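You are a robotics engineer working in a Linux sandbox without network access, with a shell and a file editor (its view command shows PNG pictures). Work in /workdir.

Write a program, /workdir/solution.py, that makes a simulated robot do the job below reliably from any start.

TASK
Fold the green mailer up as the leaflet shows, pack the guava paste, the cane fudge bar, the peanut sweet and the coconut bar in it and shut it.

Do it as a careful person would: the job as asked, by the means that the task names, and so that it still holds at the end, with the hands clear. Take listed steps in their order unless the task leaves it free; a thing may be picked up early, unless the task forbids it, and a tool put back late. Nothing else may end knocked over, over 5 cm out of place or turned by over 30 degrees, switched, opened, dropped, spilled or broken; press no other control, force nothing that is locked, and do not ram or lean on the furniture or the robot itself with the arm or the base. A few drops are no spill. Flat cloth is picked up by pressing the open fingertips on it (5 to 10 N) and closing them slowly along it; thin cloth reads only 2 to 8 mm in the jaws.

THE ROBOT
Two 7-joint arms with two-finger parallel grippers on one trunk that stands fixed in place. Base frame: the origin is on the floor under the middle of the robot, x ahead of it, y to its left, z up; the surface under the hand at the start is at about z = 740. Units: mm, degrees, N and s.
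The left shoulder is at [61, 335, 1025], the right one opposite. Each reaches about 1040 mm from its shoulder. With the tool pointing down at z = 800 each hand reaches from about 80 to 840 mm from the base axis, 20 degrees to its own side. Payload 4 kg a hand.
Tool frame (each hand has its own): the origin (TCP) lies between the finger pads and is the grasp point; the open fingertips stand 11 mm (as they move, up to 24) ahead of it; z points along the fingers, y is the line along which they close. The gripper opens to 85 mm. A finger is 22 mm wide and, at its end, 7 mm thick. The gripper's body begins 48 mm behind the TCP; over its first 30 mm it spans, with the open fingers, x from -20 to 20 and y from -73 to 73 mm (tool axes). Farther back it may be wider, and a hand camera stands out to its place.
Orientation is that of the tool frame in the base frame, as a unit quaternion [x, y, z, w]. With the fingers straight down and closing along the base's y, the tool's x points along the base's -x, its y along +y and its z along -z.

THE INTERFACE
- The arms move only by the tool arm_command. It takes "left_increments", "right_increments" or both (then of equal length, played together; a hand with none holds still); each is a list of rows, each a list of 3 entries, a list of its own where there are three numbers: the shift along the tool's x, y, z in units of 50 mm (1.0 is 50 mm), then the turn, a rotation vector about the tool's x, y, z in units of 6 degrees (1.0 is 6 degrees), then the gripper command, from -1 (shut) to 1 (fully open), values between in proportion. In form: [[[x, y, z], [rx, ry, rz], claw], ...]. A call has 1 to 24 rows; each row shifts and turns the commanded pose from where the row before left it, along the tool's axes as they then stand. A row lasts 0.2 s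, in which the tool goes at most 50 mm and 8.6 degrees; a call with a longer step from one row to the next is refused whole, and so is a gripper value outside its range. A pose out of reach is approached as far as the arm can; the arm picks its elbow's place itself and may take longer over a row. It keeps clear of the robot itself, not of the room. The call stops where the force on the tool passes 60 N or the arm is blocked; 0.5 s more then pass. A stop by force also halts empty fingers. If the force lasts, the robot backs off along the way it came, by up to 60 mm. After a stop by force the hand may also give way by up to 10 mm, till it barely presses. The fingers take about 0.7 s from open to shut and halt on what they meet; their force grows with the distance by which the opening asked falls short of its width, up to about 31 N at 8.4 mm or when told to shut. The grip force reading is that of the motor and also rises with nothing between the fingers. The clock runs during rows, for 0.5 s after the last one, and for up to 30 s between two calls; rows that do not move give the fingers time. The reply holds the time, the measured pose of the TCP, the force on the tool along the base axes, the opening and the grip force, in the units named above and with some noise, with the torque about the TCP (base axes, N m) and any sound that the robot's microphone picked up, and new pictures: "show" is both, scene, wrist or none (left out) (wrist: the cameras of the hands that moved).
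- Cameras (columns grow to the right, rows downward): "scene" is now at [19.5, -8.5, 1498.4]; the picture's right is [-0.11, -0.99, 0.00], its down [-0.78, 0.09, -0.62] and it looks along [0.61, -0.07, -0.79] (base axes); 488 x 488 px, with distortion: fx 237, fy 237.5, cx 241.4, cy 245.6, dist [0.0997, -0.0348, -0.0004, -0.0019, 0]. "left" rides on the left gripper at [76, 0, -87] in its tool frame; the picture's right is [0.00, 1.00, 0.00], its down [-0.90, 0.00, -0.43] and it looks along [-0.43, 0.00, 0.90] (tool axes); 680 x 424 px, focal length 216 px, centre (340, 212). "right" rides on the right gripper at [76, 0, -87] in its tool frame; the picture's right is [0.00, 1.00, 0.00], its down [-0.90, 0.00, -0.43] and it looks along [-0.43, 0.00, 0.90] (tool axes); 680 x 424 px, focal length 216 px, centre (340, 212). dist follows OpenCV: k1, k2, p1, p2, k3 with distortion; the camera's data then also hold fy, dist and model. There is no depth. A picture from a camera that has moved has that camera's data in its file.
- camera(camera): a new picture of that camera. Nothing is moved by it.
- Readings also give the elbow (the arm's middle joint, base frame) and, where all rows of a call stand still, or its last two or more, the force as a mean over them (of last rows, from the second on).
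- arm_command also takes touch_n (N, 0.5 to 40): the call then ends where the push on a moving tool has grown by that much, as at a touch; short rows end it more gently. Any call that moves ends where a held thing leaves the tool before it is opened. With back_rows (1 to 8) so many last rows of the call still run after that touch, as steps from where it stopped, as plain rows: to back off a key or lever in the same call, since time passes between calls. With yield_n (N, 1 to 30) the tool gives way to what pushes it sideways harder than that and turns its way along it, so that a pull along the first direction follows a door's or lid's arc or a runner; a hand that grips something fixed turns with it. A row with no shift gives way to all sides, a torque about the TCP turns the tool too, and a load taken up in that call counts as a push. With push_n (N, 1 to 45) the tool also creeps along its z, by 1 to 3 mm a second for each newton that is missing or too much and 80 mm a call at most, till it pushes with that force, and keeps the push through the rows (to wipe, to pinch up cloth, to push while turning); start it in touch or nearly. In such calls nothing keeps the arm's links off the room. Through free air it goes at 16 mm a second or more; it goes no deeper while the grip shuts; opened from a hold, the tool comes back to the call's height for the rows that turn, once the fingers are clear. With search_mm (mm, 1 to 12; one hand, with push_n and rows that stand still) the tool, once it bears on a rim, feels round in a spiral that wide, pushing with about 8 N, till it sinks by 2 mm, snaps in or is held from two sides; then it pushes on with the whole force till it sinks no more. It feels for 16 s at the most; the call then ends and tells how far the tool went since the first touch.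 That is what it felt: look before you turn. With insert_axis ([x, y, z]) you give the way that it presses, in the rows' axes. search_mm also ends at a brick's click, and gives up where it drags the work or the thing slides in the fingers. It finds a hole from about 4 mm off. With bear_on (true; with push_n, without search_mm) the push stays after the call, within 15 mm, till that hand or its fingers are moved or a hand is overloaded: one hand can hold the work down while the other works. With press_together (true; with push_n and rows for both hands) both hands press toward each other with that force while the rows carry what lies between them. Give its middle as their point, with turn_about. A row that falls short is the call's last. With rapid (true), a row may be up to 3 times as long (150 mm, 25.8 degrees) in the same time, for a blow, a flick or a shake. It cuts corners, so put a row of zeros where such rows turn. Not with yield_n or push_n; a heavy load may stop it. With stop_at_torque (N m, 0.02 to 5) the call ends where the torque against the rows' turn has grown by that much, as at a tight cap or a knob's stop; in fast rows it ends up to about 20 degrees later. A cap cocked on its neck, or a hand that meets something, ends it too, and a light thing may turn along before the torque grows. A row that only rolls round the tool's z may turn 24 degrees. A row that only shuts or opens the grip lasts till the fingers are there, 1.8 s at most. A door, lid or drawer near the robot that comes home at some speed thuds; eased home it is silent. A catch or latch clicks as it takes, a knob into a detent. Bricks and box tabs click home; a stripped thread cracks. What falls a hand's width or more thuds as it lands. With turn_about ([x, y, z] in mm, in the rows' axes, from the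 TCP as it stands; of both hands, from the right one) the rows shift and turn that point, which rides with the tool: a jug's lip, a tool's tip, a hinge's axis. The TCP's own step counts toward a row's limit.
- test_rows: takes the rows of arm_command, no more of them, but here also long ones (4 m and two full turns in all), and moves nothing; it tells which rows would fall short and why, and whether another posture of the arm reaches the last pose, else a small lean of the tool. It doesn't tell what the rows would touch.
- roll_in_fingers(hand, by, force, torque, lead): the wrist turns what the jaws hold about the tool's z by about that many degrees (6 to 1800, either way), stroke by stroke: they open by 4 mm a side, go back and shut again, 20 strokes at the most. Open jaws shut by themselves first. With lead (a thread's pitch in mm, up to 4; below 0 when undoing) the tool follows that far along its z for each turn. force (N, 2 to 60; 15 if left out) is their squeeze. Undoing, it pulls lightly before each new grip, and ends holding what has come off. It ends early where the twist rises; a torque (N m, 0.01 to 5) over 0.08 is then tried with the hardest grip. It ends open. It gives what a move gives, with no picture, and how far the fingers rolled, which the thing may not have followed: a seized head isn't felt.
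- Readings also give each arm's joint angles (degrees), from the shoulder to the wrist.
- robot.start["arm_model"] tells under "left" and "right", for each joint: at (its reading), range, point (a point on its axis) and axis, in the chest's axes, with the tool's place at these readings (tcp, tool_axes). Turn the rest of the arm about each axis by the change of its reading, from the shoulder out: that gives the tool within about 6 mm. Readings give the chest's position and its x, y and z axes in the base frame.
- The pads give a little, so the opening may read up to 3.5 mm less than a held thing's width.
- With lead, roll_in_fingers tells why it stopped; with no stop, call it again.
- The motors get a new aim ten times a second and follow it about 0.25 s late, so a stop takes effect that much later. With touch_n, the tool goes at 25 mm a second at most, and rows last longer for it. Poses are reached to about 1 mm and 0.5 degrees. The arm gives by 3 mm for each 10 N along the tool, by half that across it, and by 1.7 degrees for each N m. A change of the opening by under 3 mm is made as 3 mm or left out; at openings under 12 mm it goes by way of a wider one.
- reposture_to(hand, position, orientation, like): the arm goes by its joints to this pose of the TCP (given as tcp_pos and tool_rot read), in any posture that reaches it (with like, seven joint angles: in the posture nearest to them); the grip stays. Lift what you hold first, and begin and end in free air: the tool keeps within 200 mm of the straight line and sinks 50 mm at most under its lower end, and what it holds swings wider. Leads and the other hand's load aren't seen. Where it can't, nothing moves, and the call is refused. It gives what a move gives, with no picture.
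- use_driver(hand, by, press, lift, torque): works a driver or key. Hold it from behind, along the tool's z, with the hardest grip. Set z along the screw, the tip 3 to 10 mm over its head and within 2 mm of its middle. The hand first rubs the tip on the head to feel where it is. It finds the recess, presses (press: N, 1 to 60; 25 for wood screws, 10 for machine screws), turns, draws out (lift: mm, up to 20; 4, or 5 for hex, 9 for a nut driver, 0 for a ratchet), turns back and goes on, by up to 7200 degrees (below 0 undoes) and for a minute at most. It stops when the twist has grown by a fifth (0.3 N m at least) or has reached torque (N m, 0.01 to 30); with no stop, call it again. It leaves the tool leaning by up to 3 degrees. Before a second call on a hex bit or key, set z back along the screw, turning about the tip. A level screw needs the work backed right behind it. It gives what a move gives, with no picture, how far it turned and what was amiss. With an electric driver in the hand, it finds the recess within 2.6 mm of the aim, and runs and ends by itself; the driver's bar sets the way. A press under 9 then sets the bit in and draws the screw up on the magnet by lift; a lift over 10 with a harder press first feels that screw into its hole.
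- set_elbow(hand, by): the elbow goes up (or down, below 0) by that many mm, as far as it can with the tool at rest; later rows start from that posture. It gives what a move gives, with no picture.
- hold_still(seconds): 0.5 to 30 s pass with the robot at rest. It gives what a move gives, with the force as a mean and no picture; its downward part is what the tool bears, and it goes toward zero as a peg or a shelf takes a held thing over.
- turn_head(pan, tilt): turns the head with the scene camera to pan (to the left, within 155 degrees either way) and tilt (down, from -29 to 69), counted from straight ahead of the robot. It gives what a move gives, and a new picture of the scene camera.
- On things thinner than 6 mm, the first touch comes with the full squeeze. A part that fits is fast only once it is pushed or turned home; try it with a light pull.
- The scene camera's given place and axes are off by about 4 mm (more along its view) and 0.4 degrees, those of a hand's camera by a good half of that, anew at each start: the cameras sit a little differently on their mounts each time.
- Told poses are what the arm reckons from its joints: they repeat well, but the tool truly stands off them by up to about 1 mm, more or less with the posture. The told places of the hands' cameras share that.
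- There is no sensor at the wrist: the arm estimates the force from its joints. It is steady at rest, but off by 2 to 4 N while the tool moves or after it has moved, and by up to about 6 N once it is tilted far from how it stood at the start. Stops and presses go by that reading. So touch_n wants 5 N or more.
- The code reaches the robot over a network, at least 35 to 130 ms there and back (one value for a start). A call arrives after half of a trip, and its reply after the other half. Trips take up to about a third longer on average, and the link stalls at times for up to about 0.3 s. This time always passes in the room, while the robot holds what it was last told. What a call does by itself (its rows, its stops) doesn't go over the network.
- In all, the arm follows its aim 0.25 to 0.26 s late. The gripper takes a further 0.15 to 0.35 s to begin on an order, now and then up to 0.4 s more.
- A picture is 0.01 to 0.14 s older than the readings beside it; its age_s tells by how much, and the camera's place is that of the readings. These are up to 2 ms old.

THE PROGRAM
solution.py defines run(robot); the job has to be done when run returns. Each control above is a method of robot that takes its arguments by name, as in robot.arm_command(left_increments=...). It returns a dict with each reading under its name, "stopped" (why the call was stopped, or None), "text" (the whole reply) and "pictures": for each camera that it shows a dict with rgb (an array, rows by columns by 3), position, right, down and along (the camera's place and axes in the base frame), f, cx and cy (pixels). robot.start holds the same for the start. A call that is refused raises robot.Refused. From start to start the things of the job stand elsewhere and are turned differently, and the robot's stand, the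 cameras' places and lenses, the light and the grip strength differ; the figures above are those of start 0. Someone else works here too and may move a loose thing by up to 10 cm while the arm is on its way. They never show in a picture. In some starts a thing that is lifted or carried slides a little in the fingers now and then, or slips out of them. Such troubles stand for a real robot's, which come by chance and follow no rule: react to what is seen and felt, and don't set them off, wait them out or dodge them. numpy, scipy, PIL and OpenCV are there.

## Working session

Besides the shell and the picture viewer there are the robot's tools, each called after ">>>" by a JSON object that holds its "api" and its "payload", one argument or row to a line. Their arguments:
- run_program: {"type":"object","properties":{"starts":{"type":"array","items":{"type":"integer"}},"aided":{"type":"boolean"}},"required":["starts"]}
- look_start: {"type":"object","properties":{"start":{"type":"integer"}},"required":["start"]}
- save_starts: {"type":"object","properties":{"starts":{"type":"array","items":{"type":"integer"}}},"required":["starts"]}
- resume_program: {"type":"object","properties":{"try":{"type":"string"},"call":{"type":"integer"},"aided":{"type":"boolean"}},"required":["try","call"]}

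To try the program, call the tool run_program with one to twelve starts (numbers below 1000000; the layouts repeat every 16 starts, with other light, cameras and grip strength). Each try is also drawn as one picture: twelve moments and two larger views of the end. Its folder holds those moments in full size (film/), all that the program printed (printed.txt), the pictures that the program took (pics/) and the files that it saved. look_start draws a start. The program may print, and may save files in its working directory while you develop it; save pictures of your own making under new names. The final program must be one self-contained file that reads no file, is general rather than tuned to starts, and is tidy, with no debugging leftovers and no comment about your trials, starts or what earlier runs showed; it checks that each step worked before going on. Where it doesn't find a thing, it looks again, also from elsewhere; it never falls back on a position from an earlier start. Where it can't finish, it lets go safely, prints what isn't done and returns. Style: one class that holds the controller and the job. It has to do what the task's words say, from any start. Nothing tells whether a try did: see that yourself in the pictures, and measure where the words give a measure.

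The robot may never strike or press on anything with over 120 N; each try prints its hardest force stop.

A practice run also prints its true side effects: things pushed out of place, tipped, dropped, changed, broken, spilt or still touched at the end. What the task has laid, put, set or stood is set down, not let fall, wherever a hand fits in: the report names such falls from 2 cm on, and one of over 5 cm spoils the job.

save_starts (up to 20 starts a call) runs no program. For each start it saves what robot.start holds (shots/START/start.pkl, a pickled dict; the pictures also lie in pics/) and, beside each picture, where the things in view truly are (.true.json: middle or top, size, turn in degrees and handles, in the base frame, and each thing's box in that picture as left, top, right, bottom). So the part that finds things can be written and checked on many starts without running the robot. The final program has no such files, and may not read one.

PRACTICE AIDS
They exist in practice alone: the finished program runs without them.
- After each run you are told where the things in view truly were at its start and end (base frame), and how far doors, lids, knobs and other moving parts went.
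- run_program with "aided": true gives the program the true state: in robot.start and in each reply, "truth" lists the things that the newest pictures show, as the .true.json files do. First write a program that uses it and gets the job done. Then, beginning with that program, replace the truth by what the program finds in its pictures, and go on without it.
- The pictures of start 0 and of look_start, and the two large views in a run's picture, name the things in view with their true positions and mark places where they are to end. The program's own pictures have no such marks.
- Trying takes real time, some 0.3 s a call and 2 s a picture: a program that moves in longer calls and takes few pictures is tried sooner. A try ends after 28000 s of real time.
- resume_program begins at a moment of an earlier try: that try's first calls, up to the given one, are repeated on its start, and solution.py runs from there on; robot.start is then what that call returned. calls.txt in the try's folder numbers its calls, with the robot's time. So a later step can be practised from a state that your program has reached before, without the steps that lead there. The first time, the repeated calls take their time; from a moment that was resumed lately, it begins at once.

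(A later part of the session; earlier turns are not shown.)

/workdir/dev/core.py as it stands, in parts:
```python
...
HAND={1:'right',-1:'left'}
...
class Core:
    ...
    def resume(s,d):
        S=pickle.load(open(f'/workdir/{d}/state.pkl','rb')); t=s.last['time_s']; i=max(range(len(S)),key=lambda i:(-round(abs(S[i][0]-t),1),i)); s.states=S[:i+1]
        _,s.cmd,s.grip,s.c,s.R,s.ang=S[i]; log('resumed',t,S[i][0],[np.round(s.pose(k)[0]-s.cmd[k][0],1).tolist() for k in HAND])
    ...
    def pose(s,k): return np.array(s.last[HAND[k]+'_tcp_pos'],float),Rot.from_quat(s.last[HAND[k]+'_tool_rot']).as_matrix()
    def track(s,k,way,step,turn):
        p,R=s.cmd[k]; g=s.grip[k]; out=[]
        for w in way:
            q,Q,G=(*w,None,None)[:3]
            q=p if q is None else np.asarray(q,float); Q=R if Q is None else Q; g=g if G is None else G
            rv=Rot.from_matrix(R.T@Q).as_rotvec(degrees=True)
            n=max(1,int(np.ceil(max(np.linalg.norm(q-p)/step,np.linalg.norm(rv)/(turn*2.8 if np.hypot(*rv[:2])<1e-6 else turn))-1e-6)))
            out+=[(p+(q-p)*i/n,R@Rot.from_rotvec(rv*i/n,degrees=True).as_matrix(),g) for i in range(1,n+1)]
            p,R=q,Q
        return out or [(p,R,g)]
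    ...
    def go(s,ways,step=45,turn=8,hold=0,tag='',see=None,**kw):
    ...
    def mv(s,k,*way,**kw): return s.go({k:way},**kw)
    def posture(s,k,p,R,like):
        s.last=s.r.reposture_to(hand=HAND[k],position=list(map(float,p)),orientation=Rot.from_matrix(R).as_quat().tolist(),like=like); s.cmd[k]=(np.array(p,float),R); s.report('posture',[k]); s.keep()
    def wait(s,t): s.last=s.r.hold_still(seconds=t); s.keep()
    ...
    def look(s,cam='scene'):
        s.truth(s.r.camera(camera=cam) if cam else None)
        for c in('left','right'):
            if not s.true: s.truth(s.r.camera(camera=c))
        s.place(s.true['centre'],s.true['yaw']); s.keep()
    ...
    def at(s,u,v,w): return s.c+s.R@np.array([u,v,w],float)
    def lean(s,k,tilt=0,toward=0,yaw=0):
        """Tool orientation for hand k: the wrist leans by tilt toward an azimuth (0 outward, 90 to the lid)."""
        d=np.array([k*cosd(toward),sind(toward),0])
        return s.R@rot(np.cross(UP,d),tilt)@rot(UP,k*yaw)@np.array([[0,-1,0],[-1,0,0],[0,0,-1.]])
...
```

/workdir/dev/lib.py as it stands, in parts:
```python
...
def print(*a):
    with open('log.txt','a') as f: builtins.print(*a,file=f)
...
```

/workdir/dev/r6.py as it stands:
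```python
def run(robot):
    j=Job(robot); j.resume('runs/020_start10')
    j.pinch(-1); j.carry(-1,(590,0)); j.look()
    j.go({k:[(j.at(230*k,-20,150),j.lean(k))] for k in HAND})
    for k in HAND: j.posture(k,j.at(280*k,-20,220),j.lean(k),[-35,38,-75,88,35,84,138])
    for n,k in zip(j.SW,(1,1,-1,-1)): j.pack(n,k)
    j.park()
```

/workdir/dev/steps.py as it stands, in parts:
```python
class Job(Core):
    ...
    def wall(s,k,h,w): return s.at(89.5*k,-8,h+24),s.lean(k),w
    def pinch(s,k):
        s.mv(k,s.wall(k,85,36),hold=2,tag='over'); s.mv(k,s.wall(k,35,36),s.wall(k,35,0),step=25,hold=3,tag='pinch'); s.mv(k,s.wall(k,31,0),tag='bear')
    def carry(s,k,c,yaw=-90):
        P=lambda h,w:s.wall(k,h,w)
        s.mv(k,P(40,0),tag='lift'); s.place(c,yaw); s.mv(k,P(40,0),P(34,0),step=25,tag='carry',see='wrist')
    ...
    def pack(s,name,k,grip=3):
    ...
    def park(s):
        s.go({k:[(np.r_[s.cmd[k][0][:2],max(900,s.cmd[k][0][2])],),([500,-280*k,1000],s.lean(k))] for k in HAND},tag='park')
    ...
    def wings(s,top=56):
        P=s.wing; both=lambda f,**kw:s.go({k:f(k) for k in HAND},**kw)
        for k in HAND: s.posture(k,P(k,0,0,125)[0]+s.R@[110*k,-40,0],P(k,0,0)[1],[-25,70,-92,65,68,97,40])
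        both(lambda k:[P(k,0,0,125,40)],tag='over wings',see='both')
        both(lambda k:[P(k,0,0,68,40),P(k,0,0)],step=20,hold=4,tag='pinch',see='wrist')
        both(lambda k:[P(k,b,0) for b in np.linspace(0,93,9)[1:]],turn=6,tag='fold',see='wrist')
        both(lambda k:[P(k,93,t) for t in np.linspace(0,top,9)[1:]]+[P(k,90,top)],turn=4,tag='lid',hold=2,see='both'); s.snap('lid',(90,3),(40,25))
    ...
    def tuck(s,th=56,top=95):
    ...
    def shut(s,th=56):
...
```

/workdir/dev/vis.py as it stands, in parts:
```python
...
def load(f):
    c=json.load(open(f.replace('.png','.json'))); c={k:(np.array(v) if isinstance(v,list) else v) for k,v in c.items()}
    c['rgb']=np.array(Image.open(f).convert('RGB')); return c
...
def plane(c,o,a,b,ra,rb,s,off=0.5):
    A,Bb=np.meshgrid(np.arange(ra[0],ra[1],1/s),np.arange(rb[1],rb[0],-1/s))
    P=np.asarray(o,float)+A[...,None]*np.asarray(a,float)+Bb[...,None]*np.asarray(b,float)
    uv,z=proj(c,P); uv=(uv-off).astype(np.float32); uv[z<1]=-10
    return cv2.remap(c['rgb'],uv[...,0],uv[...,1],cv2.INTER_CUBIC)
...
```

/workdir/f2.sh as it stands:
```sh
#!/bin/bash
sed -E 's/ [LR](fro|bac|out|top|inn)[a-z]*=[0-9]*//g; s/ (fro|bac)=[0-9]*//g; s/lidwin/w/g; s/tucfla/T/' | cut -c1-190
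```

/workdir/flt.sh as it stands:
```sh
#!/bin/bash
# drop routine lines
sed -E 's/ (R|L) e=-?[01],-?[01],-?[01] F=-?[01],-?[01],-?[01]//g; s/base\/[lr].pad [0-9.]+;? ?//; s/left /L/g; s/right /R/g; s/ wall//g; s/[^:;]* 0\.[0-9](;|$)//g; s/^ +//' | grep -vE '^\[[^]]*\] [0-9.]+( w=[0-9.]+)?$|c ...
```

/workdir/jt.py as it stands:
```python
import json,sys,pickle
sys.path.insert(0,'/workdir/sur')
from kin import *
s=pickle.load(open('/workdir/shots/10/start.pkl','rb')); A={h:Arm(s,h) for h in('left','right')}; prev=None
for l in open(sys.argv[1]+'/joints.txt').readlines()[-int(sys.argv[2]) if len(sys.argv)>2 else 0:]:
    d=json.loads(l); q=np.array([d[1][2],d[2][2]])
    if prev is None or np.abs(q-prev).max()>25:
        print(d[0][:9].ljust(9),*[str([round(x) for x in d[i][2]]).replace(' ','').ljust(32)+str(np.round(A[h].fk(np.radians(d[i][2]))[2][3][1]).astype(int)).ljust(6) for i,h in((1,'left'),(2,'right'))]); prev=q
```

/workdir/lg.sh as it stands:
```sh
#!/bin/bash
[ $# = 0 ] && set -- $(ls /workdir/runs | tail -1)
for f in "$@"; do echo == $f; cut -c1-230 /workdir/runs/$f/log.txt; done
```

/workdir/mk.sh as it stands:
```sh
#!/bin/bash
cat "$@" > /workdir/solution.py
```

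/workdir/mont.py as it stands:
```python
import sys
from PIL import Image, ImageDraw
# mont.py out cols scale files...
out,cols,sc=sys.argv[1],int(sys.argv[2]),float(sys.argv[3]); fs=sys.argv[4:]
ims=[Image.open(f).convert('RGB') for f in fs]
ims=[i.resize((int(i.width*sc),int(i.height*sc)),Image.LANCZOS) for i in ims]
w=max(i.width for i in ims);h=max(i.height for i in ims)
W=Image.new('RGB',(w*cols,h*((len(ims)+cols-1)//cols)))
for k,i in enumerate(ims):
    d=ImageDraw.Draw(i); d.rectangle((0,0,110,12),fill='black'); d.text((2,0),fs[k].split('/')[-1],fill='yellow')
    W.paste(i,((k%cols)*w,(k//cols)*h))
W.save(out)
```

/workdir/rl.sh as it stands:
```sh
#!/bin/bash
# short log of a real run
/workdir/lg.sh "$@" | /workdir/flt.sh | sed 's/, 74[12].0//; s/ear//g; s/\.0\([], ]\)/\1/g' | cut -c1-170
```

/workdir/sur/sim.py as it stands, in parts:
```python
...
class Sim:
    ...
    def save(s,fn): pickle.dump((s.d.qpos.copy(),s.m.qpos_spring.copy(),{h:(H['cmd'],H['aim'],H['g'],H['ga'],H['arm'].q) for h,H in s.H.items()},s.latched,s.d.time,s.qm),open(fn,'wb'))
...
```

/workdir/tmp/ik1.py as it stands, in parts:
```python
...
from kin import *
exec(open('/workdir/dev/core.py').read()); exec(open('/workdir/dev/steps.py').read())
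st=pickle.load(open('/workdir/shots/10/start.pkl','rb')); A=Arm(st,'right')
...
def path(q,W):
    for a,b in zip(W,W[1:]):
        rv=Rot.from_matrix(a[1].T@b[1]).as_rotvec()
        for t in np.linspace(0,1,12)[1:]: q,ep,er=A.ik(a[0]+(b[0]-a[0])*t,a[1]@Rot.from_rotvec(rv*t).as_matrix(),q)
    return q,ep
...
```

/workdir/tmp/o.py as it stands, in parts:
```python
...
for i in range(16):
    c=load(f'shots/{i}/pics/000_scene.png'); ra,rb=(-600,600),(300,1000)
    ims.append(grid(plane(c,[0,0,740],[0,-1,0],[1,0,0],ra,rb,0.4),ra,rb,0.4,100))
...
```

```bash
cd /workdir; python3 mont.py tmp/m.png 3 0.9 runs/021_start10/pics/161_scene.png runs/021_start10/pics/162_scene.png runs/021_start10/pics/168_scene.png; cat runs/021_start10/log.txt | head -40 | cut -c1-220; cat runs/021_start10/printed.txt | tail -20; python3 jt.py runs/021_start10
```

```text
resumed 250.5 250.5 [[-0.1, -0.5, -1.3], [-0.6, 0.0, 0.9]]
[over] 251.7 L e=-0,-1,0 F=2,-2,-0 w=36.7
[pinch] 254.3 L e=-1,-0,1 F=1,-2,-0 w=9.7
[bear] 255.1 L e=-0,-0,5 F=1,-3,6 w=9.7
[lift] 255.9 L e=-0,-1,1 F=2,-1,-2 w=9.7
[carry] 257.1 L e=-1,-0,2 F=1,-1,3 w=9.7
      = [590.0, 0.0, 742.0] -90.0 Ltop=92 Lout=90 Linn=88 Lfroear=90 Llidwin=1 fro=89 bac=89 lid=1 Rinn=85
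[open] 259.3 L e=-1,0,1 F=2,-0,1 w=40.8
[up] 260.5 L e=-1,-1,-0 F=1,-2,-3 w=40.5
      = [590.0, 0.0, 741.0] -90.0 Llidwin=1 Ltop=91 lid=1 Linn=88 Lout=90 Lfroear=90 fro=89 bac=89 Rfroear=90 Rtop=94
      = [590.0, 0.0, 741.0] -90.0 Llidwin=1 Ltop=91 lid=1 Linn=88 Lout=90 Lfroear=90 fro=89 bac=89 Rfroear=90 Rtop=94
[] 262.9 R e=-1,0,-0 F=0,-1,-2 L e=0,-1,0 F=2,0,-1 w=40.5
[posture] 274.1 R e=0,-0,-0 F=1,-1,-2
[posture] 283.0 L e=0,0,-0 F=2,-1,-0 w=40.5
[over coconut bar] 285.0 R e=-0,-0,-0 F=1,-3,-1 w=70.5
      = [605.0, -16.0, 741.0] -101.0 Rlidwin=6 Rtop=94 Llidwin=1 Rout=90 Rinn=85 Ltop=91 bac=90 Lout=90
[down] 286.8 R e=0,-0,-1 F=0,-2,-2 w=70.5
[grip] 290.0 R e=0,0,-0 F=-0,-3,-2 w=34.0
      grip force 18.5
[lift] 291.5 R e=-0,-0,-1 F=0,-2,-2 w=34.0
      = [605.0, -16.0, 741.0] -101.0 Rlidwin=6 Rtop=94 Rout=90 Llidwin=1 Rinn=85 Ltop=91 bac=90 Lout=90
[carry] 295.6 R e=-0,0,-0 F=-1,-1,-3 w=34.0
[lower] 296.9 R e=0,-0,-0 F=-0,-1,-2 w=34.0
[set] 298.1 R e=-2,1,7 F=1,-3,8 w=34.0
[open] 300.3 R e=-2,1,7 F=1,-1,-0 w=41.3
[up] 301.7 R e=-0,-0,-0 F=1,-1,-2 w=41.3
      = [599.0, -11.0, 741.0] -101.0 Ltop=91 Llidwin=1 fro=89 Linn=88 Lout=90 bac=90 Rtop=94 Rinn=85
[out] 304.3 R e=-1,-0,-2 F=0,-2,-2 w=41.3
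       [([592.0, 33.0, 752.0], 180.0)]
[over peanut sweet] 306.0 R e=-0,-1,-1 F=0,-2,-3 w=69.9
      = [599.0, -11.0, 741.0] -101.0 Llidwin=1 Ltop=91 Rlidwin=6 Lout=90 Rtop=94 Linn=88 Rout=90 Rinn=85
[down] 308.6 R e=-0,-1,-0 F=-0,-3,-1 w=69.9
[grip] 311.6 R e=0,-0,-0 F=-1,-2,-2 w=38.1
      grip force 18.9
[lift] 313.7 R e=-0,-0,-1 F=-1,-2,-3 w=38.1
      = [599.0, -11.0, 741.0] -101.0 Llidwin=1 Ltop=91 Rlidwin=6 Rtop=94 Lout=90 Rout=90 Linn=88 Rinn=85
[carry] 317.5 R e=-0,-0,-2 F=-0,-1,-2 w=38.1
[lower] 318.9 R e=-0,-1,-1 F=0,-2,-3 w=38.1
[set] 320.1 R e=-0,-1,0 F=-0,-2,2 w=38.1
[open] 322.6 R e=0,-1,-2 F=-0,-2,-2 w=45.1
over      [44,44,31,84,155,-58,-7]        130    [48,24,27,109,153,-48,-6]       -208  
posture   [30,39,32,86,157,-62,8]         202    [-27,47,-66,79,43,81,142]       -477  
posture   [-27,48,-67,78,44,82,141]       479    [-27,47,-66,79,43,81,142]       -477  
over coco [-27,48,-67,78,44,81,141]       479    [-2,65,-44,40,50,80,110]        -351  
carry     [-27,48,-67,78,44,81,141]       479    [14,58,-54,70,57,69,110]        -251  
out       [-27,48,-67,78,44,81,141]       479    [-23,45,-60,99,55,56,123]       -453  
down      [-27,48,-67,78,44,81,141]       479    [-26,45,-39,118,72,35,83]       -466  
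carry     [-27,48,-67,78,44,81,141]       479    [7,54,-53,79,56,64,110]         -295  
out       [-27,48,-67,78,44,81,141]       478    [-23,44,-59,99,54,55,123]       -449  
over guav [-16,39,-38,96,40,62,51]        408    [-22,44,-59,99,54,55,123]       -448  
carry     [6,55,-54,79,57,65,110]         300    [-22,44,-59,99,54,55,123]       -448  
out       [-24,46,-62,99,56,56,122]       458    [-22,44,-59,99,54,55,123]       -449  
over cane [4,76,-33,8,44,99,83]           305    [-22,44,-59,99,54,55,123]       -448  
carry     [15,58,-53,70,57,68,110]        248    [-22,44,-59,99,54,55,123]       -449  
out       [-23,46,-61,99,56,56,122]       455    [-22,44,-59,99,54,55,123]       -448  
```

View /workdir/tmp/m.png

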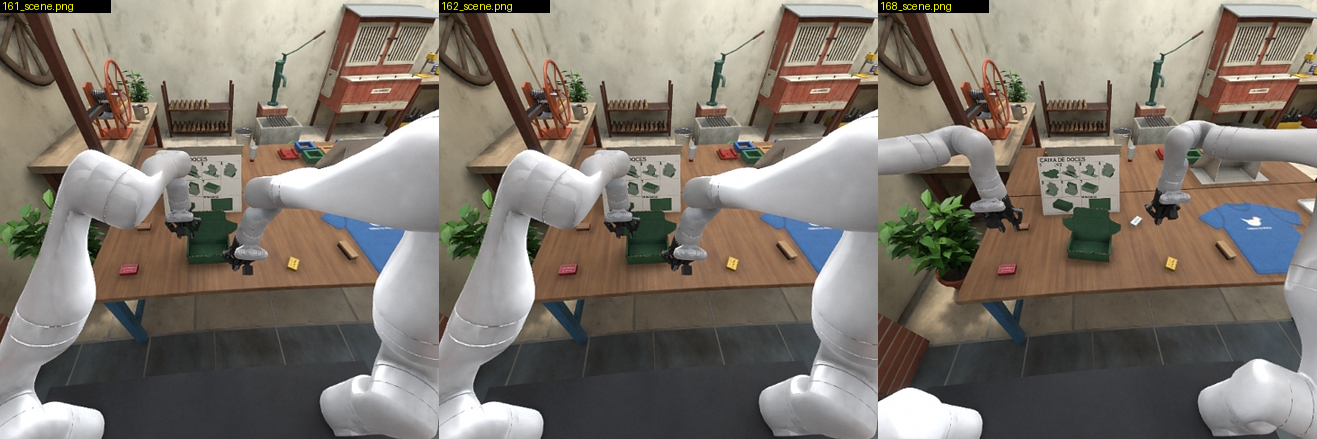

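```bash
cd /workdir; python3 - <<'E'
import re
s=open('dev/steps.py').read()
s=s.replace("for k in HAND: s.posture(k,P(k,0,0,125)[0]+s.R@[110*k,-40,0],P(k,0,0)[1],[-25,70,-92,65,68,97,40])",
"for k in HAND: s.posture(k,s.at(260*k,0,300),P(k,0,0)[1],[-25,70,-92,65,68,97,40])")
s=s.replace("""    def pinch(s,k):
        s.mv(k,s.wall(k,85,36),hold=2,tag='over'); s.mv(k,s.wall(k,35,36),s.wall(k,35,0),step=25,hold=3,tag='pinch'); s.mv(k,s.wall(k,31,0),tag='bear')
    def carry(s,k,c,yaw=-90):
        P=lambda h,w:s.wall(k,h,w)""","""    def pinch(s,k,h=35):
        s.mv(k,s.wall(k,85,36),hold=2,tag='over'); s.mv(k,s.wall(k,h,36),s.wall(k,h,0),step=25,hold=3,tag='pinch'); s.mv(k,s.wall(k,h-4,0),tag='bear')
    def carry(s,k,c,yaw=-90,dh=0):
        P=lambda h,w:s.wall(k,h+dh,w)""")
open('dev/steps.py','w').write(s)
open('dev/r6.py','w').write('''def run(robot):
    j=Job(robot); j.resume('runs/021_start10'); j.look()
    j.mv(-1,(j.at(-230,-20,180),j.lean(-1)),j.wall(-1,150,36)); j.pinch(-1,44); j.carry(-1,(590,0),dh=9); j.park(); j.look()
    j.wings(); j.tuck(); j.shut(); j.park(); j.wait(10); j.look()
''')
E
./mk.sh dev/core.py dev/steps.py dev/r6.py
```

```text
(no output)
```

>>> {"api": "resume_program", "payload": {
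  "try": "021_start10",
  "call": 183,
  "aided": true
}}

```text
start 10: the program crashed; ended at 379 s after 7 calls; force stops 0; side effects: none; picture: runs/022_start10/film.png
truly, at the start (base frame, mm): green mailer middle [569.0, -45.0, 741.0], turned -87.0 degrees; guava paste middle [524.0, 336.0, 750.0], turned -89.0 degrees; green mailer inside top [573.0, -44.0, 743.0], turned -87.0 degrees; cane fudge bar middle [772.0, 323.0, 750.0], turned -90.0 degrees; peanut sweet middle [505.0, -361.0, 749.0], turned 149.0 degrees; coconut bar middle [772.0, -266.0, 749.0], turned 136.0 degrees; green mailer right front ear middle [494.0, -163.0, 741.0], turned to -0.0 degrees (shut 90.0, open 0.0); green mailer right inner wall middle [580.0, -231.0, 741.0], turned to 0.0 degrees (shut 90.0, open 0.0); green mailer right wall top middle [578.0, -199.0, 741.0], turned to 0.0 degrees (shut 90.0, open 0.0); green mailer right outer wall middle [576.0, -167.0, 741.0], turned to -0.0 degrees (shut 90.0, open 0.0); green mailer left inner wall middle [559.0, 142.0, 741.0], turned to 0.0 degrees (shut 90.0, open 0.0); green mailer right back ear middle [657.0, -154.0, 741.0], turned to 0.0 degrees (shut 90.0, open 0.0); green mailer front wall middle [487.0, -49.0, 741.0], turned to 0.0 degrees (shut 90.0, open 0.0); green mailer left wall top middle [561.0, 110.0, 741.0], turned to 0.0 degrees (shut 90.0, open 0.0); green mailer left front ear middle [482.0, 64.0, 741.0], turned to -0.0 degrees (shut 90.0, open 0.0); green mailer left outer wall middle [563.0, 78.0, 741.0], turned to -0.0 degrees (shut 90.0, open 0.0)
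truly, at the end (base frame, mm): green mailer middle [604.0, -12.0, 741.0], turned -74.0 degrees; guava paste middle [590.0, 32.0, 771.0], turned 178.0 degrees; green mailer inside top [608.0, -11.0, 743.0], turned -74.0 degrees; cane fudge bar middle [592.0, -31.0, 771.0], turned 180.0 degrees; peanut sweet middle [588.0, -24.0, 752.0], turned -179.0 degrees; coconut bar middle [580.0, 31.0, 752.0], turned 179.0 degrees; green mailer right lid wing middle [683.0, -97.0, 853.0], turned to 6.4 degrees (shut 90.0, open 0.0); green mailer right wall top middle [629.0, -99.0, 799.0], turned to 93.9 degrees (shut 90.0, open 0.0); green mailer right outer wall middle [629.0, -102.0, 771.0], turned to 89.5 degrees (shut 90.0, open 0.0); green mailer right inner wall middle [628.0, -95.0, 771.0], turned to 85.4 degrees (shut 90.0, open 0.0); green mailer tuck flap middle [659.0, 3.0, 930.0], turned to -0.0 degrees (shut 90.0, open 0.0); green mailer left lid wing middle [629.0, 102.0, 853.0], turned to 1.1 degrees (shut 90.0, open 0.0); green mailer front wall middle [552.0, -27.0, 770.0], turned to 89.2 degrees (shut 90.0, open 0.0); green mailer lid middle [658.0, 3.0, 852.0], turned to -0.8 degrees (shut 90.0, open 0.0); green mailer left wall top middle [580.0, 75.0, 799.0], turned to 93.4 degrees (shut 90.0, open 0.0); green mailer left outer wall middle [579.0, 78.0, 771.0], turned to 89.5 degrees (shut 90.0, open 0.0)
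truly, parts that move: green mailer right front ear turns from 90 (shut) to 0 (open) degrees: -0 at the start, -0 to -0 on the way, -0 at the end; green mailer right inner wall turns from 90 (shut) to 0 (open) degrees: 0 at the start, 0 to 85.4 on the way, 85.4 at the end; green mailer right wall top turns from 90 (shut) to 0 (open) degrees: 0 at the start, 0 to 93.9 on the way, 93.9 at the end; green mailer right outer wall turns from 90 (shut) to 0 (open) degrees: -0 at the start, -0 to 89.5 on the way, 89.5 at the end; green mailer left inner wall turns from 90 (shut) to 0 (open) degrees: 0 at the start, 0 to 88 on the way, 85.9 at the end; green mailer right back ear turns from 90 (shut) to 0 (open) degrees: 0 at the start, 0 to 89.5 on the way, 89.5 at the end; green mailer front wall turns from 90 (shut) to 0 (open) degrees: 0 at the start, 0 to 90.1 on the way, 89.2 at the end; green mailer left wall top turns from 90 (shut) to 0 (open) degrees: 0 at the start, 0 to 93.9 on the way, 93.4 at the end
Traceback (most recent call last):
  File "solution.py", line 253, in run
    j.mv(-1,(j.at(-230,-20,180),j.lean(-1)),j.wall(-1,150,36)); j.pinch(-1,44); j.carry(-1,(590,0),dh=9); j.park(); j.look()
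                                                                                ~~~~~~~^^^^^^^^^^^^^^^^^
  File "solution.py", line 186, in carry
    s.mv(k,P(40,0),tag='lift'); s.place(c,yaw); s.mv(k,P(40,0),P(34,0),step=25,tag='carry',see='wrist')
                                                ~~~~^^^^^^^^^^^^^^^^^^^^^^^^^^^^^^^^^^^^^^^^^^^^^^^^^^^
  File "solution.py", line 57, in mv
    def mv(s,k,*way,**kw): return s.go({k:way},**kw)
                                  ~~~~^^^^^^^^^^^^^^
  File "solution.py", line 45, in go
    s.last=s.r.arm_command(**a,**kw)
           ~~~~~~~~~~~~~~~^^^^^^^^^^
Refused: row 1 steps farther than a row can; nothing moved
```

```bash
cd /workdir; cat runs/022_start10/log.txt | cut -c1-200; tail -12 runs/021_start10/log.txt | cut -c1-200; grep -n "=" runs/021_start10/log.txt | grep "\[" | grep -v "e=" | cut -c1-60
```

```text
resumed 370.1 370.2 [[-63.0, -49.2, 114.3], [-84.1, 309.1, 133.9]]
      = [604.0, -12.0, 741.0] -74.0 Llidwin=1 Ltop=93 Rlidwin=6 Rtop=94 Lout=90 Lfroear=90 Rout=90 Linn=86 Rinn=85
[] 372.8 L e=-317,15,135 F=2,-1,1 a=12 w=35.9
[over] 374.2 L e=-322,1,137 F=1,-1,-0 a=12 w=35.9
[pinch] 377.0 L e=-324,-7,138 F=2,-0,-0 a=12
[bear] 377.8 L e=-324,-8,138 F=2,-0,-1 a=12
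[lift] 378.6 L e=-324,-6,138 F=1,-0,-2 a=12
      grip force 5.1
[lift] 357.4 L e=0,0,1 F=2,-1,-2 w=37.5
      = [599.0, -11.0, 741.0] -101.0 Rlidwin=6 Rtop=94 Rout=90 Rinn=85 bac=90 fro=89 Llidwin=1 Ltop=91
[carry] 362.9 L e=1,-1,-1 F=1,-0,-1 w=37.5
[lower] 364.2 L e=1,0,-1 F=2,-0,-0 w=37.5
[set] 367.0 L e=1,-0,-0 F=2,0,3 w=37.3
[open] 368.8 L e=1,-0,-1 F=2,0,-1 w=44.8
[up] 370.2 L e=0,0,-1 F=2,1,-2 w=44.8
      = [599.0, -11.0, 741.0] -101.0 Rtop=94 Rlidwin=6 fro=89 Rinn=85 bac=90 Rout=90 Ltop=91 Llidwin=1
[out] 372.8 L e=2,0,-2 F=2,-0,-0 w=44.8
       [([593.0, -31.0, 771.0], 180.0)]
[park] 375.0 R e=-0,-1,-2 F=-0,-1,-0 w=45.1 L e=1,0,-2 F=2,0,-1 w=44.8
7:      = [590.0, 0.0, 742.0] -90.0 Ltop=92 Lout=90 Linn=88 
10:      = [590.0, 0.0, 741.0] -90.0 Llidwin=1 Ltop=91 lid=1
11:      = [590.0, 0.0, 741.0] -90.0 Llidwin=1 Ltop=91 lid=1
16:      = [605.0, -16.0, 741.0] -101.0 Rlidwin=6 Rtop=94 Ll
21:      = [605.0, -16.0, 741.0] -101.0 Rlidwin=6 Rtop=94 Ro
27:      = [599.0, -11.0, 741.0] -101.0 Ltop=91 Llidwin=1 fr
31:      = [599.0, -11.0, 741.0] -101.0 Llidwin=1 Ltop=91 Rl
36:      = [599.0, -11.0, 741.0] -101.0 Llidwin=1 Ltop=91 Rl
42:      = [599.0, -11.0, 741.0] -101.0 Rtop=94 fro=89 Rlidw
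46:      = [599.0, -11.0, 741.0] -101.0 Rlidwin=6 Rtop=94 Ro
51:      = [599.0, -11.0, 741.0] -101.0 Rlidwin=6 Rtop=94 Ro
57:      = [599.0, -11.0, 741.0] -101.0 Ltop=91 Llidwin=1 fr
61:      = [599.0, -11.0, 741.0] -101.0 Rlidwin=6 Rtop=94 Ro
66:      = [599.0, -11.0, 741.0] -101.0 Rlidwin=6 Rtop=94 Ro
72:      = [599.0, -11.0, 741.0] -101.0 Rtop=94 Rlidwin=6 fr
```

```bash
cd /workdir; python3 - <<'E'
s=open('dev/core.py').read()
s=s.replace("i=max(range(len(S)),key=lambda i:(-round(abs(S[i][0]-t),1),i))","i=min(range(len(S)),key=lambda i:(round(abs(S[i][0]-t)*.5+sum(max(0,np.linalg.norm(s.pose(k)[0]-S[i][1][k][0])-12) for k in HAND),1),-i))")
s=s.replace("(turn*2.8 if np.hypot(*rv[:2])<1e-6 else turn)","(turn*2.8 if np.hypot(*rv[:2])<1e-6 and np.allclose(p,q) else turn)")
open('dev/core.py','w').write(s)
open('dev/r6.py','w').write('''def run(robot):
    j=Job(robot); j.resume('runs/020_start10')
    j.pinch(-1); j.carry(-1,(590,0)); j.look()
    j.go({k:[(j.at(230*k,-20,150),j.lean(k)),(j.at(330*k,-60,330),)] for k in HAND})
    for k in HAND: j.posture(k,*j.cmd[k],[-35,38,-75,88,35,84,138]); j.look()
    for n,k in zip(j.SW,(1,1,-1,-1)): j.pack(n,k)
    j.park(); j.look()
    j.wings(); j.tuck(); j.shut(); j.park(); j.wait(10); j.look()
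''')
E
./mk.sh dev/core.py dev/steps.py dev/r6.py
```

```text
(no output)
```

>>> {"api": "resume_program", "payload": {
  "try": "020_start10",
  "call": 122,
  "aided": true
}}

```text
start 10: the program crashed; ended at 483 s after 97 calls; force stops 0; side effects: none; picture: runs/023_start10/film.png
truly, at the start (base frame, mm): green mailer middle [569.0, -45.0, 741.0], turned -87.0 degrees; guava paste middle [524.0, 336.0, 750.0], turned -89.0 degrees; green mailer inside top [573.0, -44.0, 743.0], turned -87.0 degrees; cane fudge bar middle [772.0, 323.0, 750.0], turned -90.0 degrees; peanut sweet middle [505.0, -361.0, 749.0], turned 149.0 degrees; coconut bar middle [772.0, -266.0, 749.0], turned 136.0 degrees; green mailer right front ear middle [494.0, -163.0, 741.0], turned to -0.0 degrees (shut 90.0, open 0.0); green mailer right inner wall middle [580.0, -231.0, 741.0], turned to 0.0 degrees (shut 90.0, open 0.0); green mailer right wall top middle [578.0, -199.0, 741.0], turned to 0.0 degrees (shut 90.0, open 0.0); green mailer right outer wall middle [576.0, -167.0, 741.0], turned to -0.0 degrees (shut 90.0, open 0.0); green mailer left inner wall middle [559.0, 142.0, 741.0], turned to 0.0 degrees (shut 90.0, open 0.0); green mailer right back ear middle [657.0, -154.0, 741.0], turned to 0.0 degrees (shut 90.0, open 0.0); green mailer front wall middle [487.0, -49.0, 741.0], turned to 0.0 degrees (shut 90.0, open 0.0); green mailer left wall top middle [561.0, 110.0, 741.0], turned to 0.0 degrees (shut 90.0, open 0.0); green mailer left front ear middle [482.0, 64.0, 741.0], turned to -0.0 degrees (shut 90.0, open 0.0); green mailer left outer wall middle [563.0, 78.0, 741.0], turned to -0.0 degrees (shut 90.0, open 0.0)
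truly, at the end (base frame, mm): green mailer left wall top middle [589.0, 90.0, 799.0], turned to 91.3 degrees (shut 90.0, open 0.0); green mailer right wall top middle [596.0, -91.0, 799.0], turned to 93.9 degrees (shut 90.0, open 0.0); green mailer left outer wall middle [589.0, 93.0, 771.0], turned to 89.5 degrees (shut 90.0, open 0.0); green mailer right outer wall middle [596.0, -94.0, 771.0], turned to 89.5 degrees (shut 90.0, open 0.0); green mailer left lid wing middle [591.0, 82.0, 776.0], turned to 88.9 degrees (shut 90.0, open 0.0); green mailer left inner wall middle [590.0, 86.0, 771.0], turned to 88.0 degrees (shut 90.0, open 0.0); green mailer right lid wing middle [597.0, -83.0, 776.0], turned to 88.9 degrees (shut 90.0, open 0.0); green mailer right inner wall middle [596.0, -87.0, 771.0], turned to 85.4 degrees (shut 90.0, open 0.0); green mailer lid middle [593.0, 0.0, 797.0], turned to 91.4 degrees (shut 90.0, open 0.0); green mailer front wall middle [539.0, -3.0, 770.0], turned to 89.3 degrees (shut 90.0, open 0.0); green mailer back wall middle [646.0, 2.0, 771.0], turned to 91.1 degrees (shut 90.0, open 0.0); clothes brush middle [560.0, -620.0, 755.0], turned -82.0 degrees
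truly, parts that move: green mailer right front ear turns from 90 (shut) to 0 (open) degrees: -0 at the start, -0 to 89.5 on the way, 89.5 at the end; green mailer right inner wall turns from 90 (shut) to 0 (open) degrees: 0 at the start, 0 to 85.4 on the way, 85.4 at the end; green mailer right wall top turns from 90 (shut) to 0 (open) degrees: 0 at the start, 0 to 93.9 on the way, 93.9 at the end; green mailer right outer wall turns from 90 (shut) to 0 (open) degrees: -0 at the start, -0 to 89.5 on the way, 89.5 at the end; green mailer left inner wall turns from 90 (shut) to 0 (open) degrees: 0 at the start, 0 to 88 on the way, 88 at the end; green mailer right back ear turns from 90 (shut) to 0 (open) degrees: 0 at the start, 0 to 89.5 on the way, 89.5 at the end; green mailer front wall turns from 90 (shut) to 0 (open) degrees: 0 at the start, 0 to 89.5 on the way, 89.3 at the end; green mailer left wall top turns from 90 (shut) to 0 (open) degrees: 0 at the start, 0 to 92.6 on the way, 91.3 at the end
Traceback (most recent call last):
  File "solution.py", line 258, in run
    j.wings(); j.tuck(); j.shut(); j.park(); j.wait(10); j.look()
                                                         ~~~~~~^^
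  File "solution.py", line 84, in look
    s.place(s.true['centre'],s.true['yaw']); s.keep()
            ~~~~~~^^^^^^^^^^
TypeError: 'NoneType' object is not subscriptable
```

```bash
cd /workdir; ./rl.sh | ./f2.sh
```

```text
== 023_start10
resumed 250.5 250.5 [[-0.1, -0.5, -1.3], [-0.6, 0, 0.9]]
[over] 251.7 L e=-0,-1,0 F=3,-1,0 w=36.5
[pinch] 254.3 L e=-1,-0,1 F=2,-2,-0 w=9.7
[b] 255.1 L e=-0,-0,4 F=1,-3,6 w=9.7
[lift] 255.8 L e=-0,-1,1 F=2,-1,-2 w=9.7
[carry] 257 L e=-0,-0,2 F=1,-1,1 w=9.7
= [590, -1] -90 Lw=1 lid=1
[open] 259.2 L e=-0,-0,1 F=2,-0,1 w=40.8
[up] 260.6 L e=-0,-1,1 F=1,-2,-1 w=40.5
= [590, -1] -90 Lw=1 lid=1 Rw=6
= [590, -1] -90 Lw=1 lid=1 Rw=6
[] 264 R e=-1,1,-2 F=1,-2,-1 w=40.5
[posture] 276 R e=-0,-0,0 F=1,-2,-2
= [590, -1] -90 Rw=6 Lw=1 lid=1
[posture] 288.1 L e=0,-0,-0 F=3,-1,-1 w=40.5
= [590, -1] -90 Lw=1 Rw=6 lid=1
[over coconut bar] 291.1 R e=2,0,0 F=1,-2,-2 w=70.5
= [590, -1] -90 Rw=6 lid=1 Lw=1
[down] 293.6 R e=-0,0,-1 F=1,-3,-2 w=70.5
[grip] 296.6 R e=-0,0,-1 F=1,-3,-2 w=34.0
grip force 18.4
[lift] 298 R e=-0,-0,0 F=0,-2,-4 w=34.0
= [590, -1] -90 Rw=6 lid=1 Lw=1
[carry] 302 R e=-1,-0,-1 F=2,-1,-2 w=34.0
[lower] 303.4 R e=-1,-1,-0 F=-0,-2,-2 w=34.0
[open] 306.4 R e=-1,-0,-1 F=-1,-1,-3 w=41.3
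[up] 307.8 R e=-0,-1,-0 F=-1,-2,-2 w=41.3
= [590, -1] -90 lid=1 Lw=1 Rw=6
[out] 309.6 R e=-0,-1,-0 F=-1,-1,-2 w=41.3
[([592, 29, 752], -180.0)]
[over peanut sweet] 311.2 R e=-0,-1,-1 F=-0,-2,-2 w=69.9
= [590, -1] -90 Rw=6 Lw=1 lid=1
[down] 313.2 R e=-1,-1,-1 F=-1,-1,-2 w=69.9
[grip] 316.1 R e=-1,-0,-1 F=-0,-2,-1 w=38.1
grip force 18.5
[lift] 317.6 R e=-1,-1,-1 F=0,-2,-3 w=38.1
= [590, -1] -90 Rw=6 Lw=1 lid=1
[carry] 321.3 R e=-1,-1,-1 F=-0,-1,-3 w=38.1
[lower] 322.9 R e=-0,-0,-1 F=0,-1,-2 w=38.1
[set] 324.2 R e=0,0,-0 F=-0,-2,0 w=38.1
[open] 326.5 R e=-0,-0,-2 F=-0,-2,-1 w=45.1
[up] 327.9 R e=-0,-0,-2 F=0,-1,-4 w=45.1
= [590, -1] -90 lid=1 Rw=6 Lw=1
[out] 330.3 R e=-2,-0,-2 F=0,-1,-2 w=45.1
[([593, -28, 752], -180.0)]
[over guava paste] 333.6 L e=1,-0,-0 F=2,-1,-2 w=70.5
= [590, -1] -90 Rw=6 lid=1 Lw=1
[down] 335.4 L e=1,-0,-1 F=2,-0,1 w=70.5
[grip] 338.6 L e=-0,-0,-0 F=1,-1,2 w=39.2
grip force 5.9
[lift] 340 L e=0,-0,-0 F=2,1,-2 w=39.2
= [590, -1] -90 Rw=6 lid=1 Lw=1
[open] 348.5 L e=1,-0,-0 F=2,1,0 w=47.2
[up] 349.9 L e=0,-0,-0 F=2,-1,-1 w=47.2
= [590, -1] -90 lid=1 Lw=1 Rw=6
[out] 351.6 L e=-1,-1,-1 F=3,0,0 w=47.2
[([592, 30, 771], 180.0)]
[over cane fudge bar] 354.9 L e=0,-0,0 F=2,0,-1 w=69.9
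= [590, -1] -90 Rw=6 lid=1 Lw=1
grip force 6.5
= [590, -1] -90 Rw=6 lid=1 Lw=1
[carry] 366.9 L e=-0,0,-0 F=2,-1,-1 w=37.3
[lower] 368.3 L e=-0,0,-1 F=2,-0,-1 w=37.3
[set] 370.2 L e=0,0,0 F=1,-1,3 w=37.3
[open] 372 L e=0,0,-1 F=2,-0,0 w=44.8
[up] 373.4 L e=-0,-0,-1 F=2,0,-2 w=44.8
= [590, -1] -90 lid=1 Rw=6 Lw=1
[out] 375.4 L e=0,0,-1 F=2,1,-0 w=44.8
[([593, -31, 771], 180.0)]
[park] 377 R e=-2,-0,-1 F=0,-1,-1 w=45.1 L e=-0,-0,-1 F=2,0,0 w=44.8
= [590, -1] -90 Rw=6 Lw=1 lid=1
[posture] 383.3 R e=0,-0,0 F=-1,-1,-2 w=45.1
[posture] 388.8 L e=0,-0,-0 F=3,0,-1 w=44.8
[over wings] 390.4 R e=-0,0,-0 F=-0,-2,-2 w=40 w=40.0
= [590, -1] -90 Lw=1 Rw=6 lid=1
[pinch] 393.6 w=2.7 w=2.7
= [590, -1] -90
[fold] 397.4 R e=-1,0,-1 F=-3,-2,-2 w=3.2 L e=1,0,-0 F=4,-1,-1 w=3.2
= [592, -1] -90 Lw=92 Rw=92
[lid] 401.9 R e=-1,0,0 F=-5,-4,-4 w=3.2 L e=1,1,1 F=7,3,2 w=3.2
= [594, -1, 743] -90 tilt 1 Lw=90 Rw=90 lid=54
[open] 403.7 R e=0,0,-0 F=-1,-3,-5 w=15.9
= [594, 1] -90 Lw=90 Rw=88 lid=54
[back] 404.9 R e=0,-0,0 F=-0,-2,-4 w=15.9
= [593, 1] -90 Lw=90 lid=54 Rw=88
= [593, 1] -90 Lw=90 lid=54 Rw=88
[pinch] 412.6 R e=-0,0,1 F=-1,0,4 w=3.2
= [593, 1] -90 Lw=90 T=1 lid=54 Rw=88
= [593, 1] -90 Lw=88 T=1 lid=54 Rw=88
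[back] 415.7 L e=-1,-0,-1 F=2,2,-1 w=15.9
= [593, 1] -89 T=1 Lw=88 Rw=88 lid=55
[round] 421.8 L e=-1,1,-1 F=2,-0,-1
[brace] 423.4 L e=-1,2,1 F=3,3,1
= [593, 1] -89 lid=55 Rw=88
= [591, 0] -88 Rw=88 lid=54 T=94
[unroll] 439.6 R e=1,-0,1 F=-2,0,0 w=3.2
[open] 441.4 R e=1,-0,1 F=-2,1,-0 w=24.0
[out] 443.2 R e=-1,0,1 F=-2,1,0 w=24.0
= [590, 1] -89 lid=54 Rw=88 T=50
[to shut] 447.6 R e=1,-1,1 F=-2,-1,-3
[tuck in] 451.1 R e=-0,-2,1 F=-3,-5,1
= [592, 0] -88 T=113 lid=58 Rw=88
[enter] 452.3 R e=1,-1,-0 F=-1,-2,-4 L e=-1,3,3 F=4,4,3
= [594, -1] -88 T=104 lid=66 Rw=88
[A off] 454.5 R e=-0,1,1 F=-2,-1,-2
= lid=67 Rw=88 T=104
[down] 456.8 L e=-0,2,2 F=2,4,4
= lid=86 Rw=89 T=93
[up] 459 L e=-1,1,-1 F=2,1,-0
= lid=86 Rw=89 T=93
[over] 460.5 L e=-1,0,-1 F=2,0,0
[press] 463.5 L e=-1,1,5 F=2,0,11
= T=88 lid=92 Rw=89
[end] 465.7 L e=-0,0,-1 F=3,-0,-1
= lid=91 Rw=89 T=88
[park] 471.7 L e=-1,0,-1 F=3,-1,0
= Rw=89 lid=91 T=88
= Lw=89 Rw=89 lid=91 T=88
= Lw=89 Rw=89 lid=91
```

View /workdir/runs/023_start10/film.png

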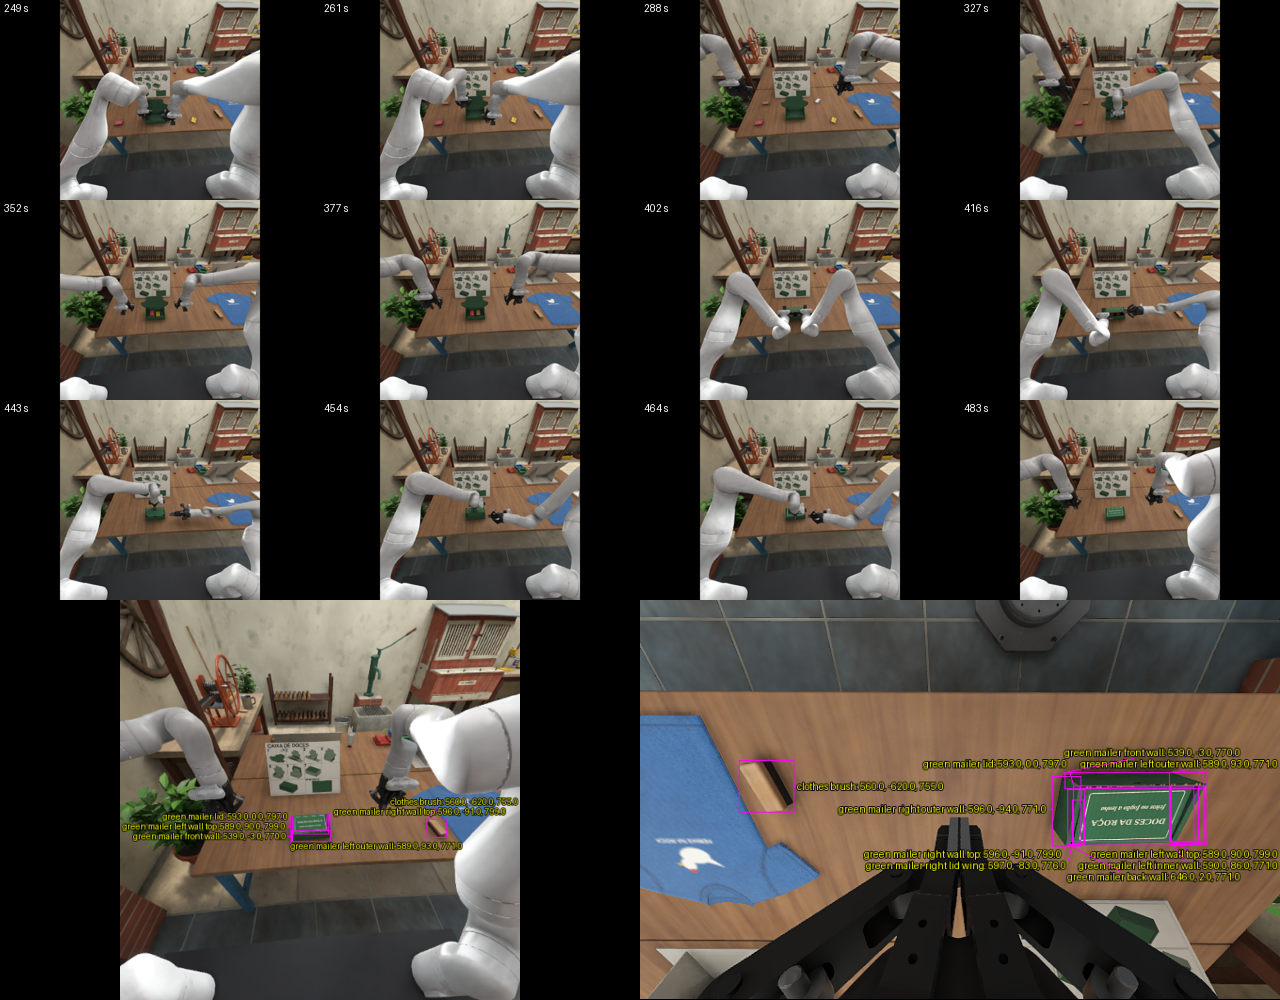

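```bash
cd /workdir; cat dev/vis.py; ls runs/023_start10/pics | grep png | tr '\n' ' '; cat runs/023_start10/pics/$(ls runs/023_start10/pics | grep json | head -1); ls shots/0 shots/0/pics; grep heard runs/023_start10/log.txt
```

```text
import numpy as np, cv2, json
from PIL import Image
def load(f):
    c=json.load(open(f.replace('.png','.json'))); c={k:(np.array(v) if isinstance(v,list) else v) for k,v in c.items()}
    c['rgb']=np.array(Image.open(f).convert('RGB')); return c
def proj(c,P):
    d=np.asarray(P,float)-c['position']; z=d@c['along']; x=d@c['right']/z; y=d@c['down']/z
    if 'dist' in c:
        k1,k2,p1,p2,k3=c['dist']; r=x*x+y*y; g=1+k1*r+k2*r*r+k3*r**3
        x,y=x*g+2*p1*x*y+p2*(r+2*x*x),y*g+p1*(r+2*y*y)+2*p2*x*y
    return np.stack([c['cx']+c['f']*x,c['cy']+c.get('fy',c['f'])*y],-1),z
def plane(c,o,a,b,ra,rb,s,off=0.5):
    A,Bb=np.meshgrid(np.arange(ra[0],ra[1],1/s),np.arange(rb[1],rb[0],-1/s))
    P=np.asarray(o,float)+A[...,None]*np.asarray(a,float)+Bb[...,None]*np.asarray(b,float)
    uv,z=proj(c,P); uv=(uv-off).astype(np.float32); uv[z<1]=-10
    return cv2.remap(c['rgb'],uv[...,0],uv[...,1],cv2.INTER_CUBIC)
def grid(im,ra,rb,s,st=20):
    im=im.copy(); ov=im.copy()
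    for a in range(int(np.ceil(ra[0]/st))*st,ra[1],st):
        x=int(round((a-ra[0])*s)); cv2.line(ov,(x,0),(x,im.shape[0]),(255,255,0),1); cv2.putText(im,str(a),(x+1,12),0,0.4,(255,0,255),1)
    for b in range(int(np.ceil(rb[0]/st))*st,rb[1],st):
        y=int(round((rb[1]-b)*s)); cv2.line(ov,(0,y),(im.shape[1],y),(255,255,0),1); cv2.putText(im,str(b),(1,y-1),0,0.4,(255,0,255),1)
    return cv2.addWeighted(im,0.75,ov,0.25,0)
155_left.png 155_scene.png 160_left.png 162_left.png 162_scene.png 163_scene.png 167_scene.png 169_scene.png 170_right.png 171_right.png 174_right.png 180_right.png 182_scene.png 183_right.png 184_right.png 187_right.png 193_right.png 195_scene.png 196_left.png 197_left.png 200_left.png 206_left.png 208_scene.png 209_left.png 210_left.png 213_left.png 219_left.png 221_scene.png 223_scene.png 226_left.png 226_right.png 226_scene.png 227_left.png 227_right.png 228_left.png 228_right.png 229_left.png 229_right.png 229_scene.png 230_right.png 231_right.png 231_scene.png 232_right.png 232_scene.png 233_right.png 234_left.png 235_left.png 235_scene.png 237_left.png 237_scene.png 240_right.png 240_scene.png 243_right.png 243_scene.png 245_right.png 245_scene.png 246_left.png 246_right.png 246_scene.png 247_right.png 247_scene.png 248_left.png 248_scene.png 249_left.png 249_scene.png 251_left.png 251_scene.png 252_left.png 252_scene.png 255_scene.png 256_left.png 257_right.png {"position": [465.9, 90.1, 982.5], "right": [0.0003, 1.0, -0.0057], "down": [0.9017, 0.0023, 0.4323], "along": [0.4323, -0.0052, -0.9017], "f": 215.5, "cx": 340.0, "cy": 212.0, "age_s": 0.025}shots/0:
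pics
start.pkl

shots/0/pics:
000_left.json
000_left.png
000_left.true.json
000_right.json
000_right.png
000_right.true.json
000_scene.json
000_scene.png
000_scene.true.json
```

```bash
cd /workdir; python3 - <<'E'
import sys; sys.path.insert(0,'dev')
from vis import *
ims=[]
for i in range(16):
    c=load(f'shots/{i}/pics/000_scene.png')
    im=plane(c,[0,0,740],[0,-1,0],[1,0,0],(-620,700),(330,980),0.37)
    cv2.putText(im,str(i),(3,14),0,0.5,(255,255,0),2); ims.append(im)
Image.fromarray(np.vstack([np.hstack(ims[r*4:r*4+4]) for r in range(4)])).save('tmp/m.png')
for i in range(16):
    T={}
    for cam in('scene','left','right'):
        d=json.load(open(f'shots/{i}/pics/000_{cam}.true.json'))
        for t in (d if isinstance(d,list) else d['things']): T[t['name']]=t
    print(i,*[f"{n[:9]}({t.get('centre',t.get('top'))[0]:.0f},{t.get('centre',t.get('top'))[1]:.0f},{t.get('yaw',0):.0f})" for n,t in sorted(T.items()) if not n.startswith('green mailer ')])
E
```

```text
0 cane fudg(512,288,-14) coconut b(684,-409,142) green mai(631,-127,7) guava pas(753,183,-165) peanut sw(563,-464,140)
1 cane fudg(724,351,107) coconut b(612,-312,-70) green mai(523,14,-86) guava pas(560,278,100) peanut sw(515,-383,11)
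2 cane fudg(716,413,-156) coconut b(655,-416,-84) green mai(568,10,-103) guava pas(513,286,119) peanut sw(746,-202,-146)
3 cane fudg(482,336,-71) coconut b(591,-328,-46) green mai(543,-52,-80) guava pas(770,221,-34) peanut sw(728,-284,-154)
4 cane fudg(697,335,157) coconut b(585,-348,168) green mai(541,-27,-94) guava pas(527,384,-169) peanut sw(769,-223,-179)
5 cane fudg(817,178,-113) coconut b(742,-303,82) green mai(559,-18,-108) guava pas(643,394,-101) peanut sw(481,-312,-47)
6 cane fudg(653,260,170) coconut b(478,-285,4) green mai(649,-67,57) guava pas(517,295,157) peanut sw(700,-321,-152)
7 cane fudg(714,202,14) coconut b(773,-356,-69) green mai(572,-114,-75) guava pas(535,185,-59) peanut sw(520,-349,-44)
8 cane fudg(596,225,68) coconut b(471,-269,-103) green mai(578,-11,-53) guava pas(803,299,-64) peanut sw(599,-327,136)
9 cane fudg(461,252,164) coconut b(766,-373,6) green mai(582,45,-85) guava pas(639,301,-105) peanut sw(744,-169,-25)
10 cane fudg(772,323,-90) coconut b(772,-266,136) green mai(569,-45,-87) guava pas(524,336,-89) peanut sw(505,-361,149)
11 cane fudg(632,192,-99) coconut b(829,-419,19) green mai(570,-106,-111) guava pas(833,140,-118) peanut sw(635,-471,-76)
12 cane fudg(612,362,-180) coconut b(580,-304,105) green mai(676,-17,64) guava pas(493,349,-164) peanut sw(726,-359,-144)
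13 cane fudg(565,278,42) coconut b(631,-357,172) green mai(543,-45,-76) guava pas(697,325,16) peanut sw(735,-254,109)
14 cane fudg(690,219,77) coconut b(772,-330,-166) green mai(588,-120,-85) guava pas(763,356,135) peanut sw(570,-425,-34)
15 cane fudg(763,331,125) coconut b(482,-349,2) green mai(541,6,-79) guava pas(537,399,-30) peanut sw(688,-266,-7)
```

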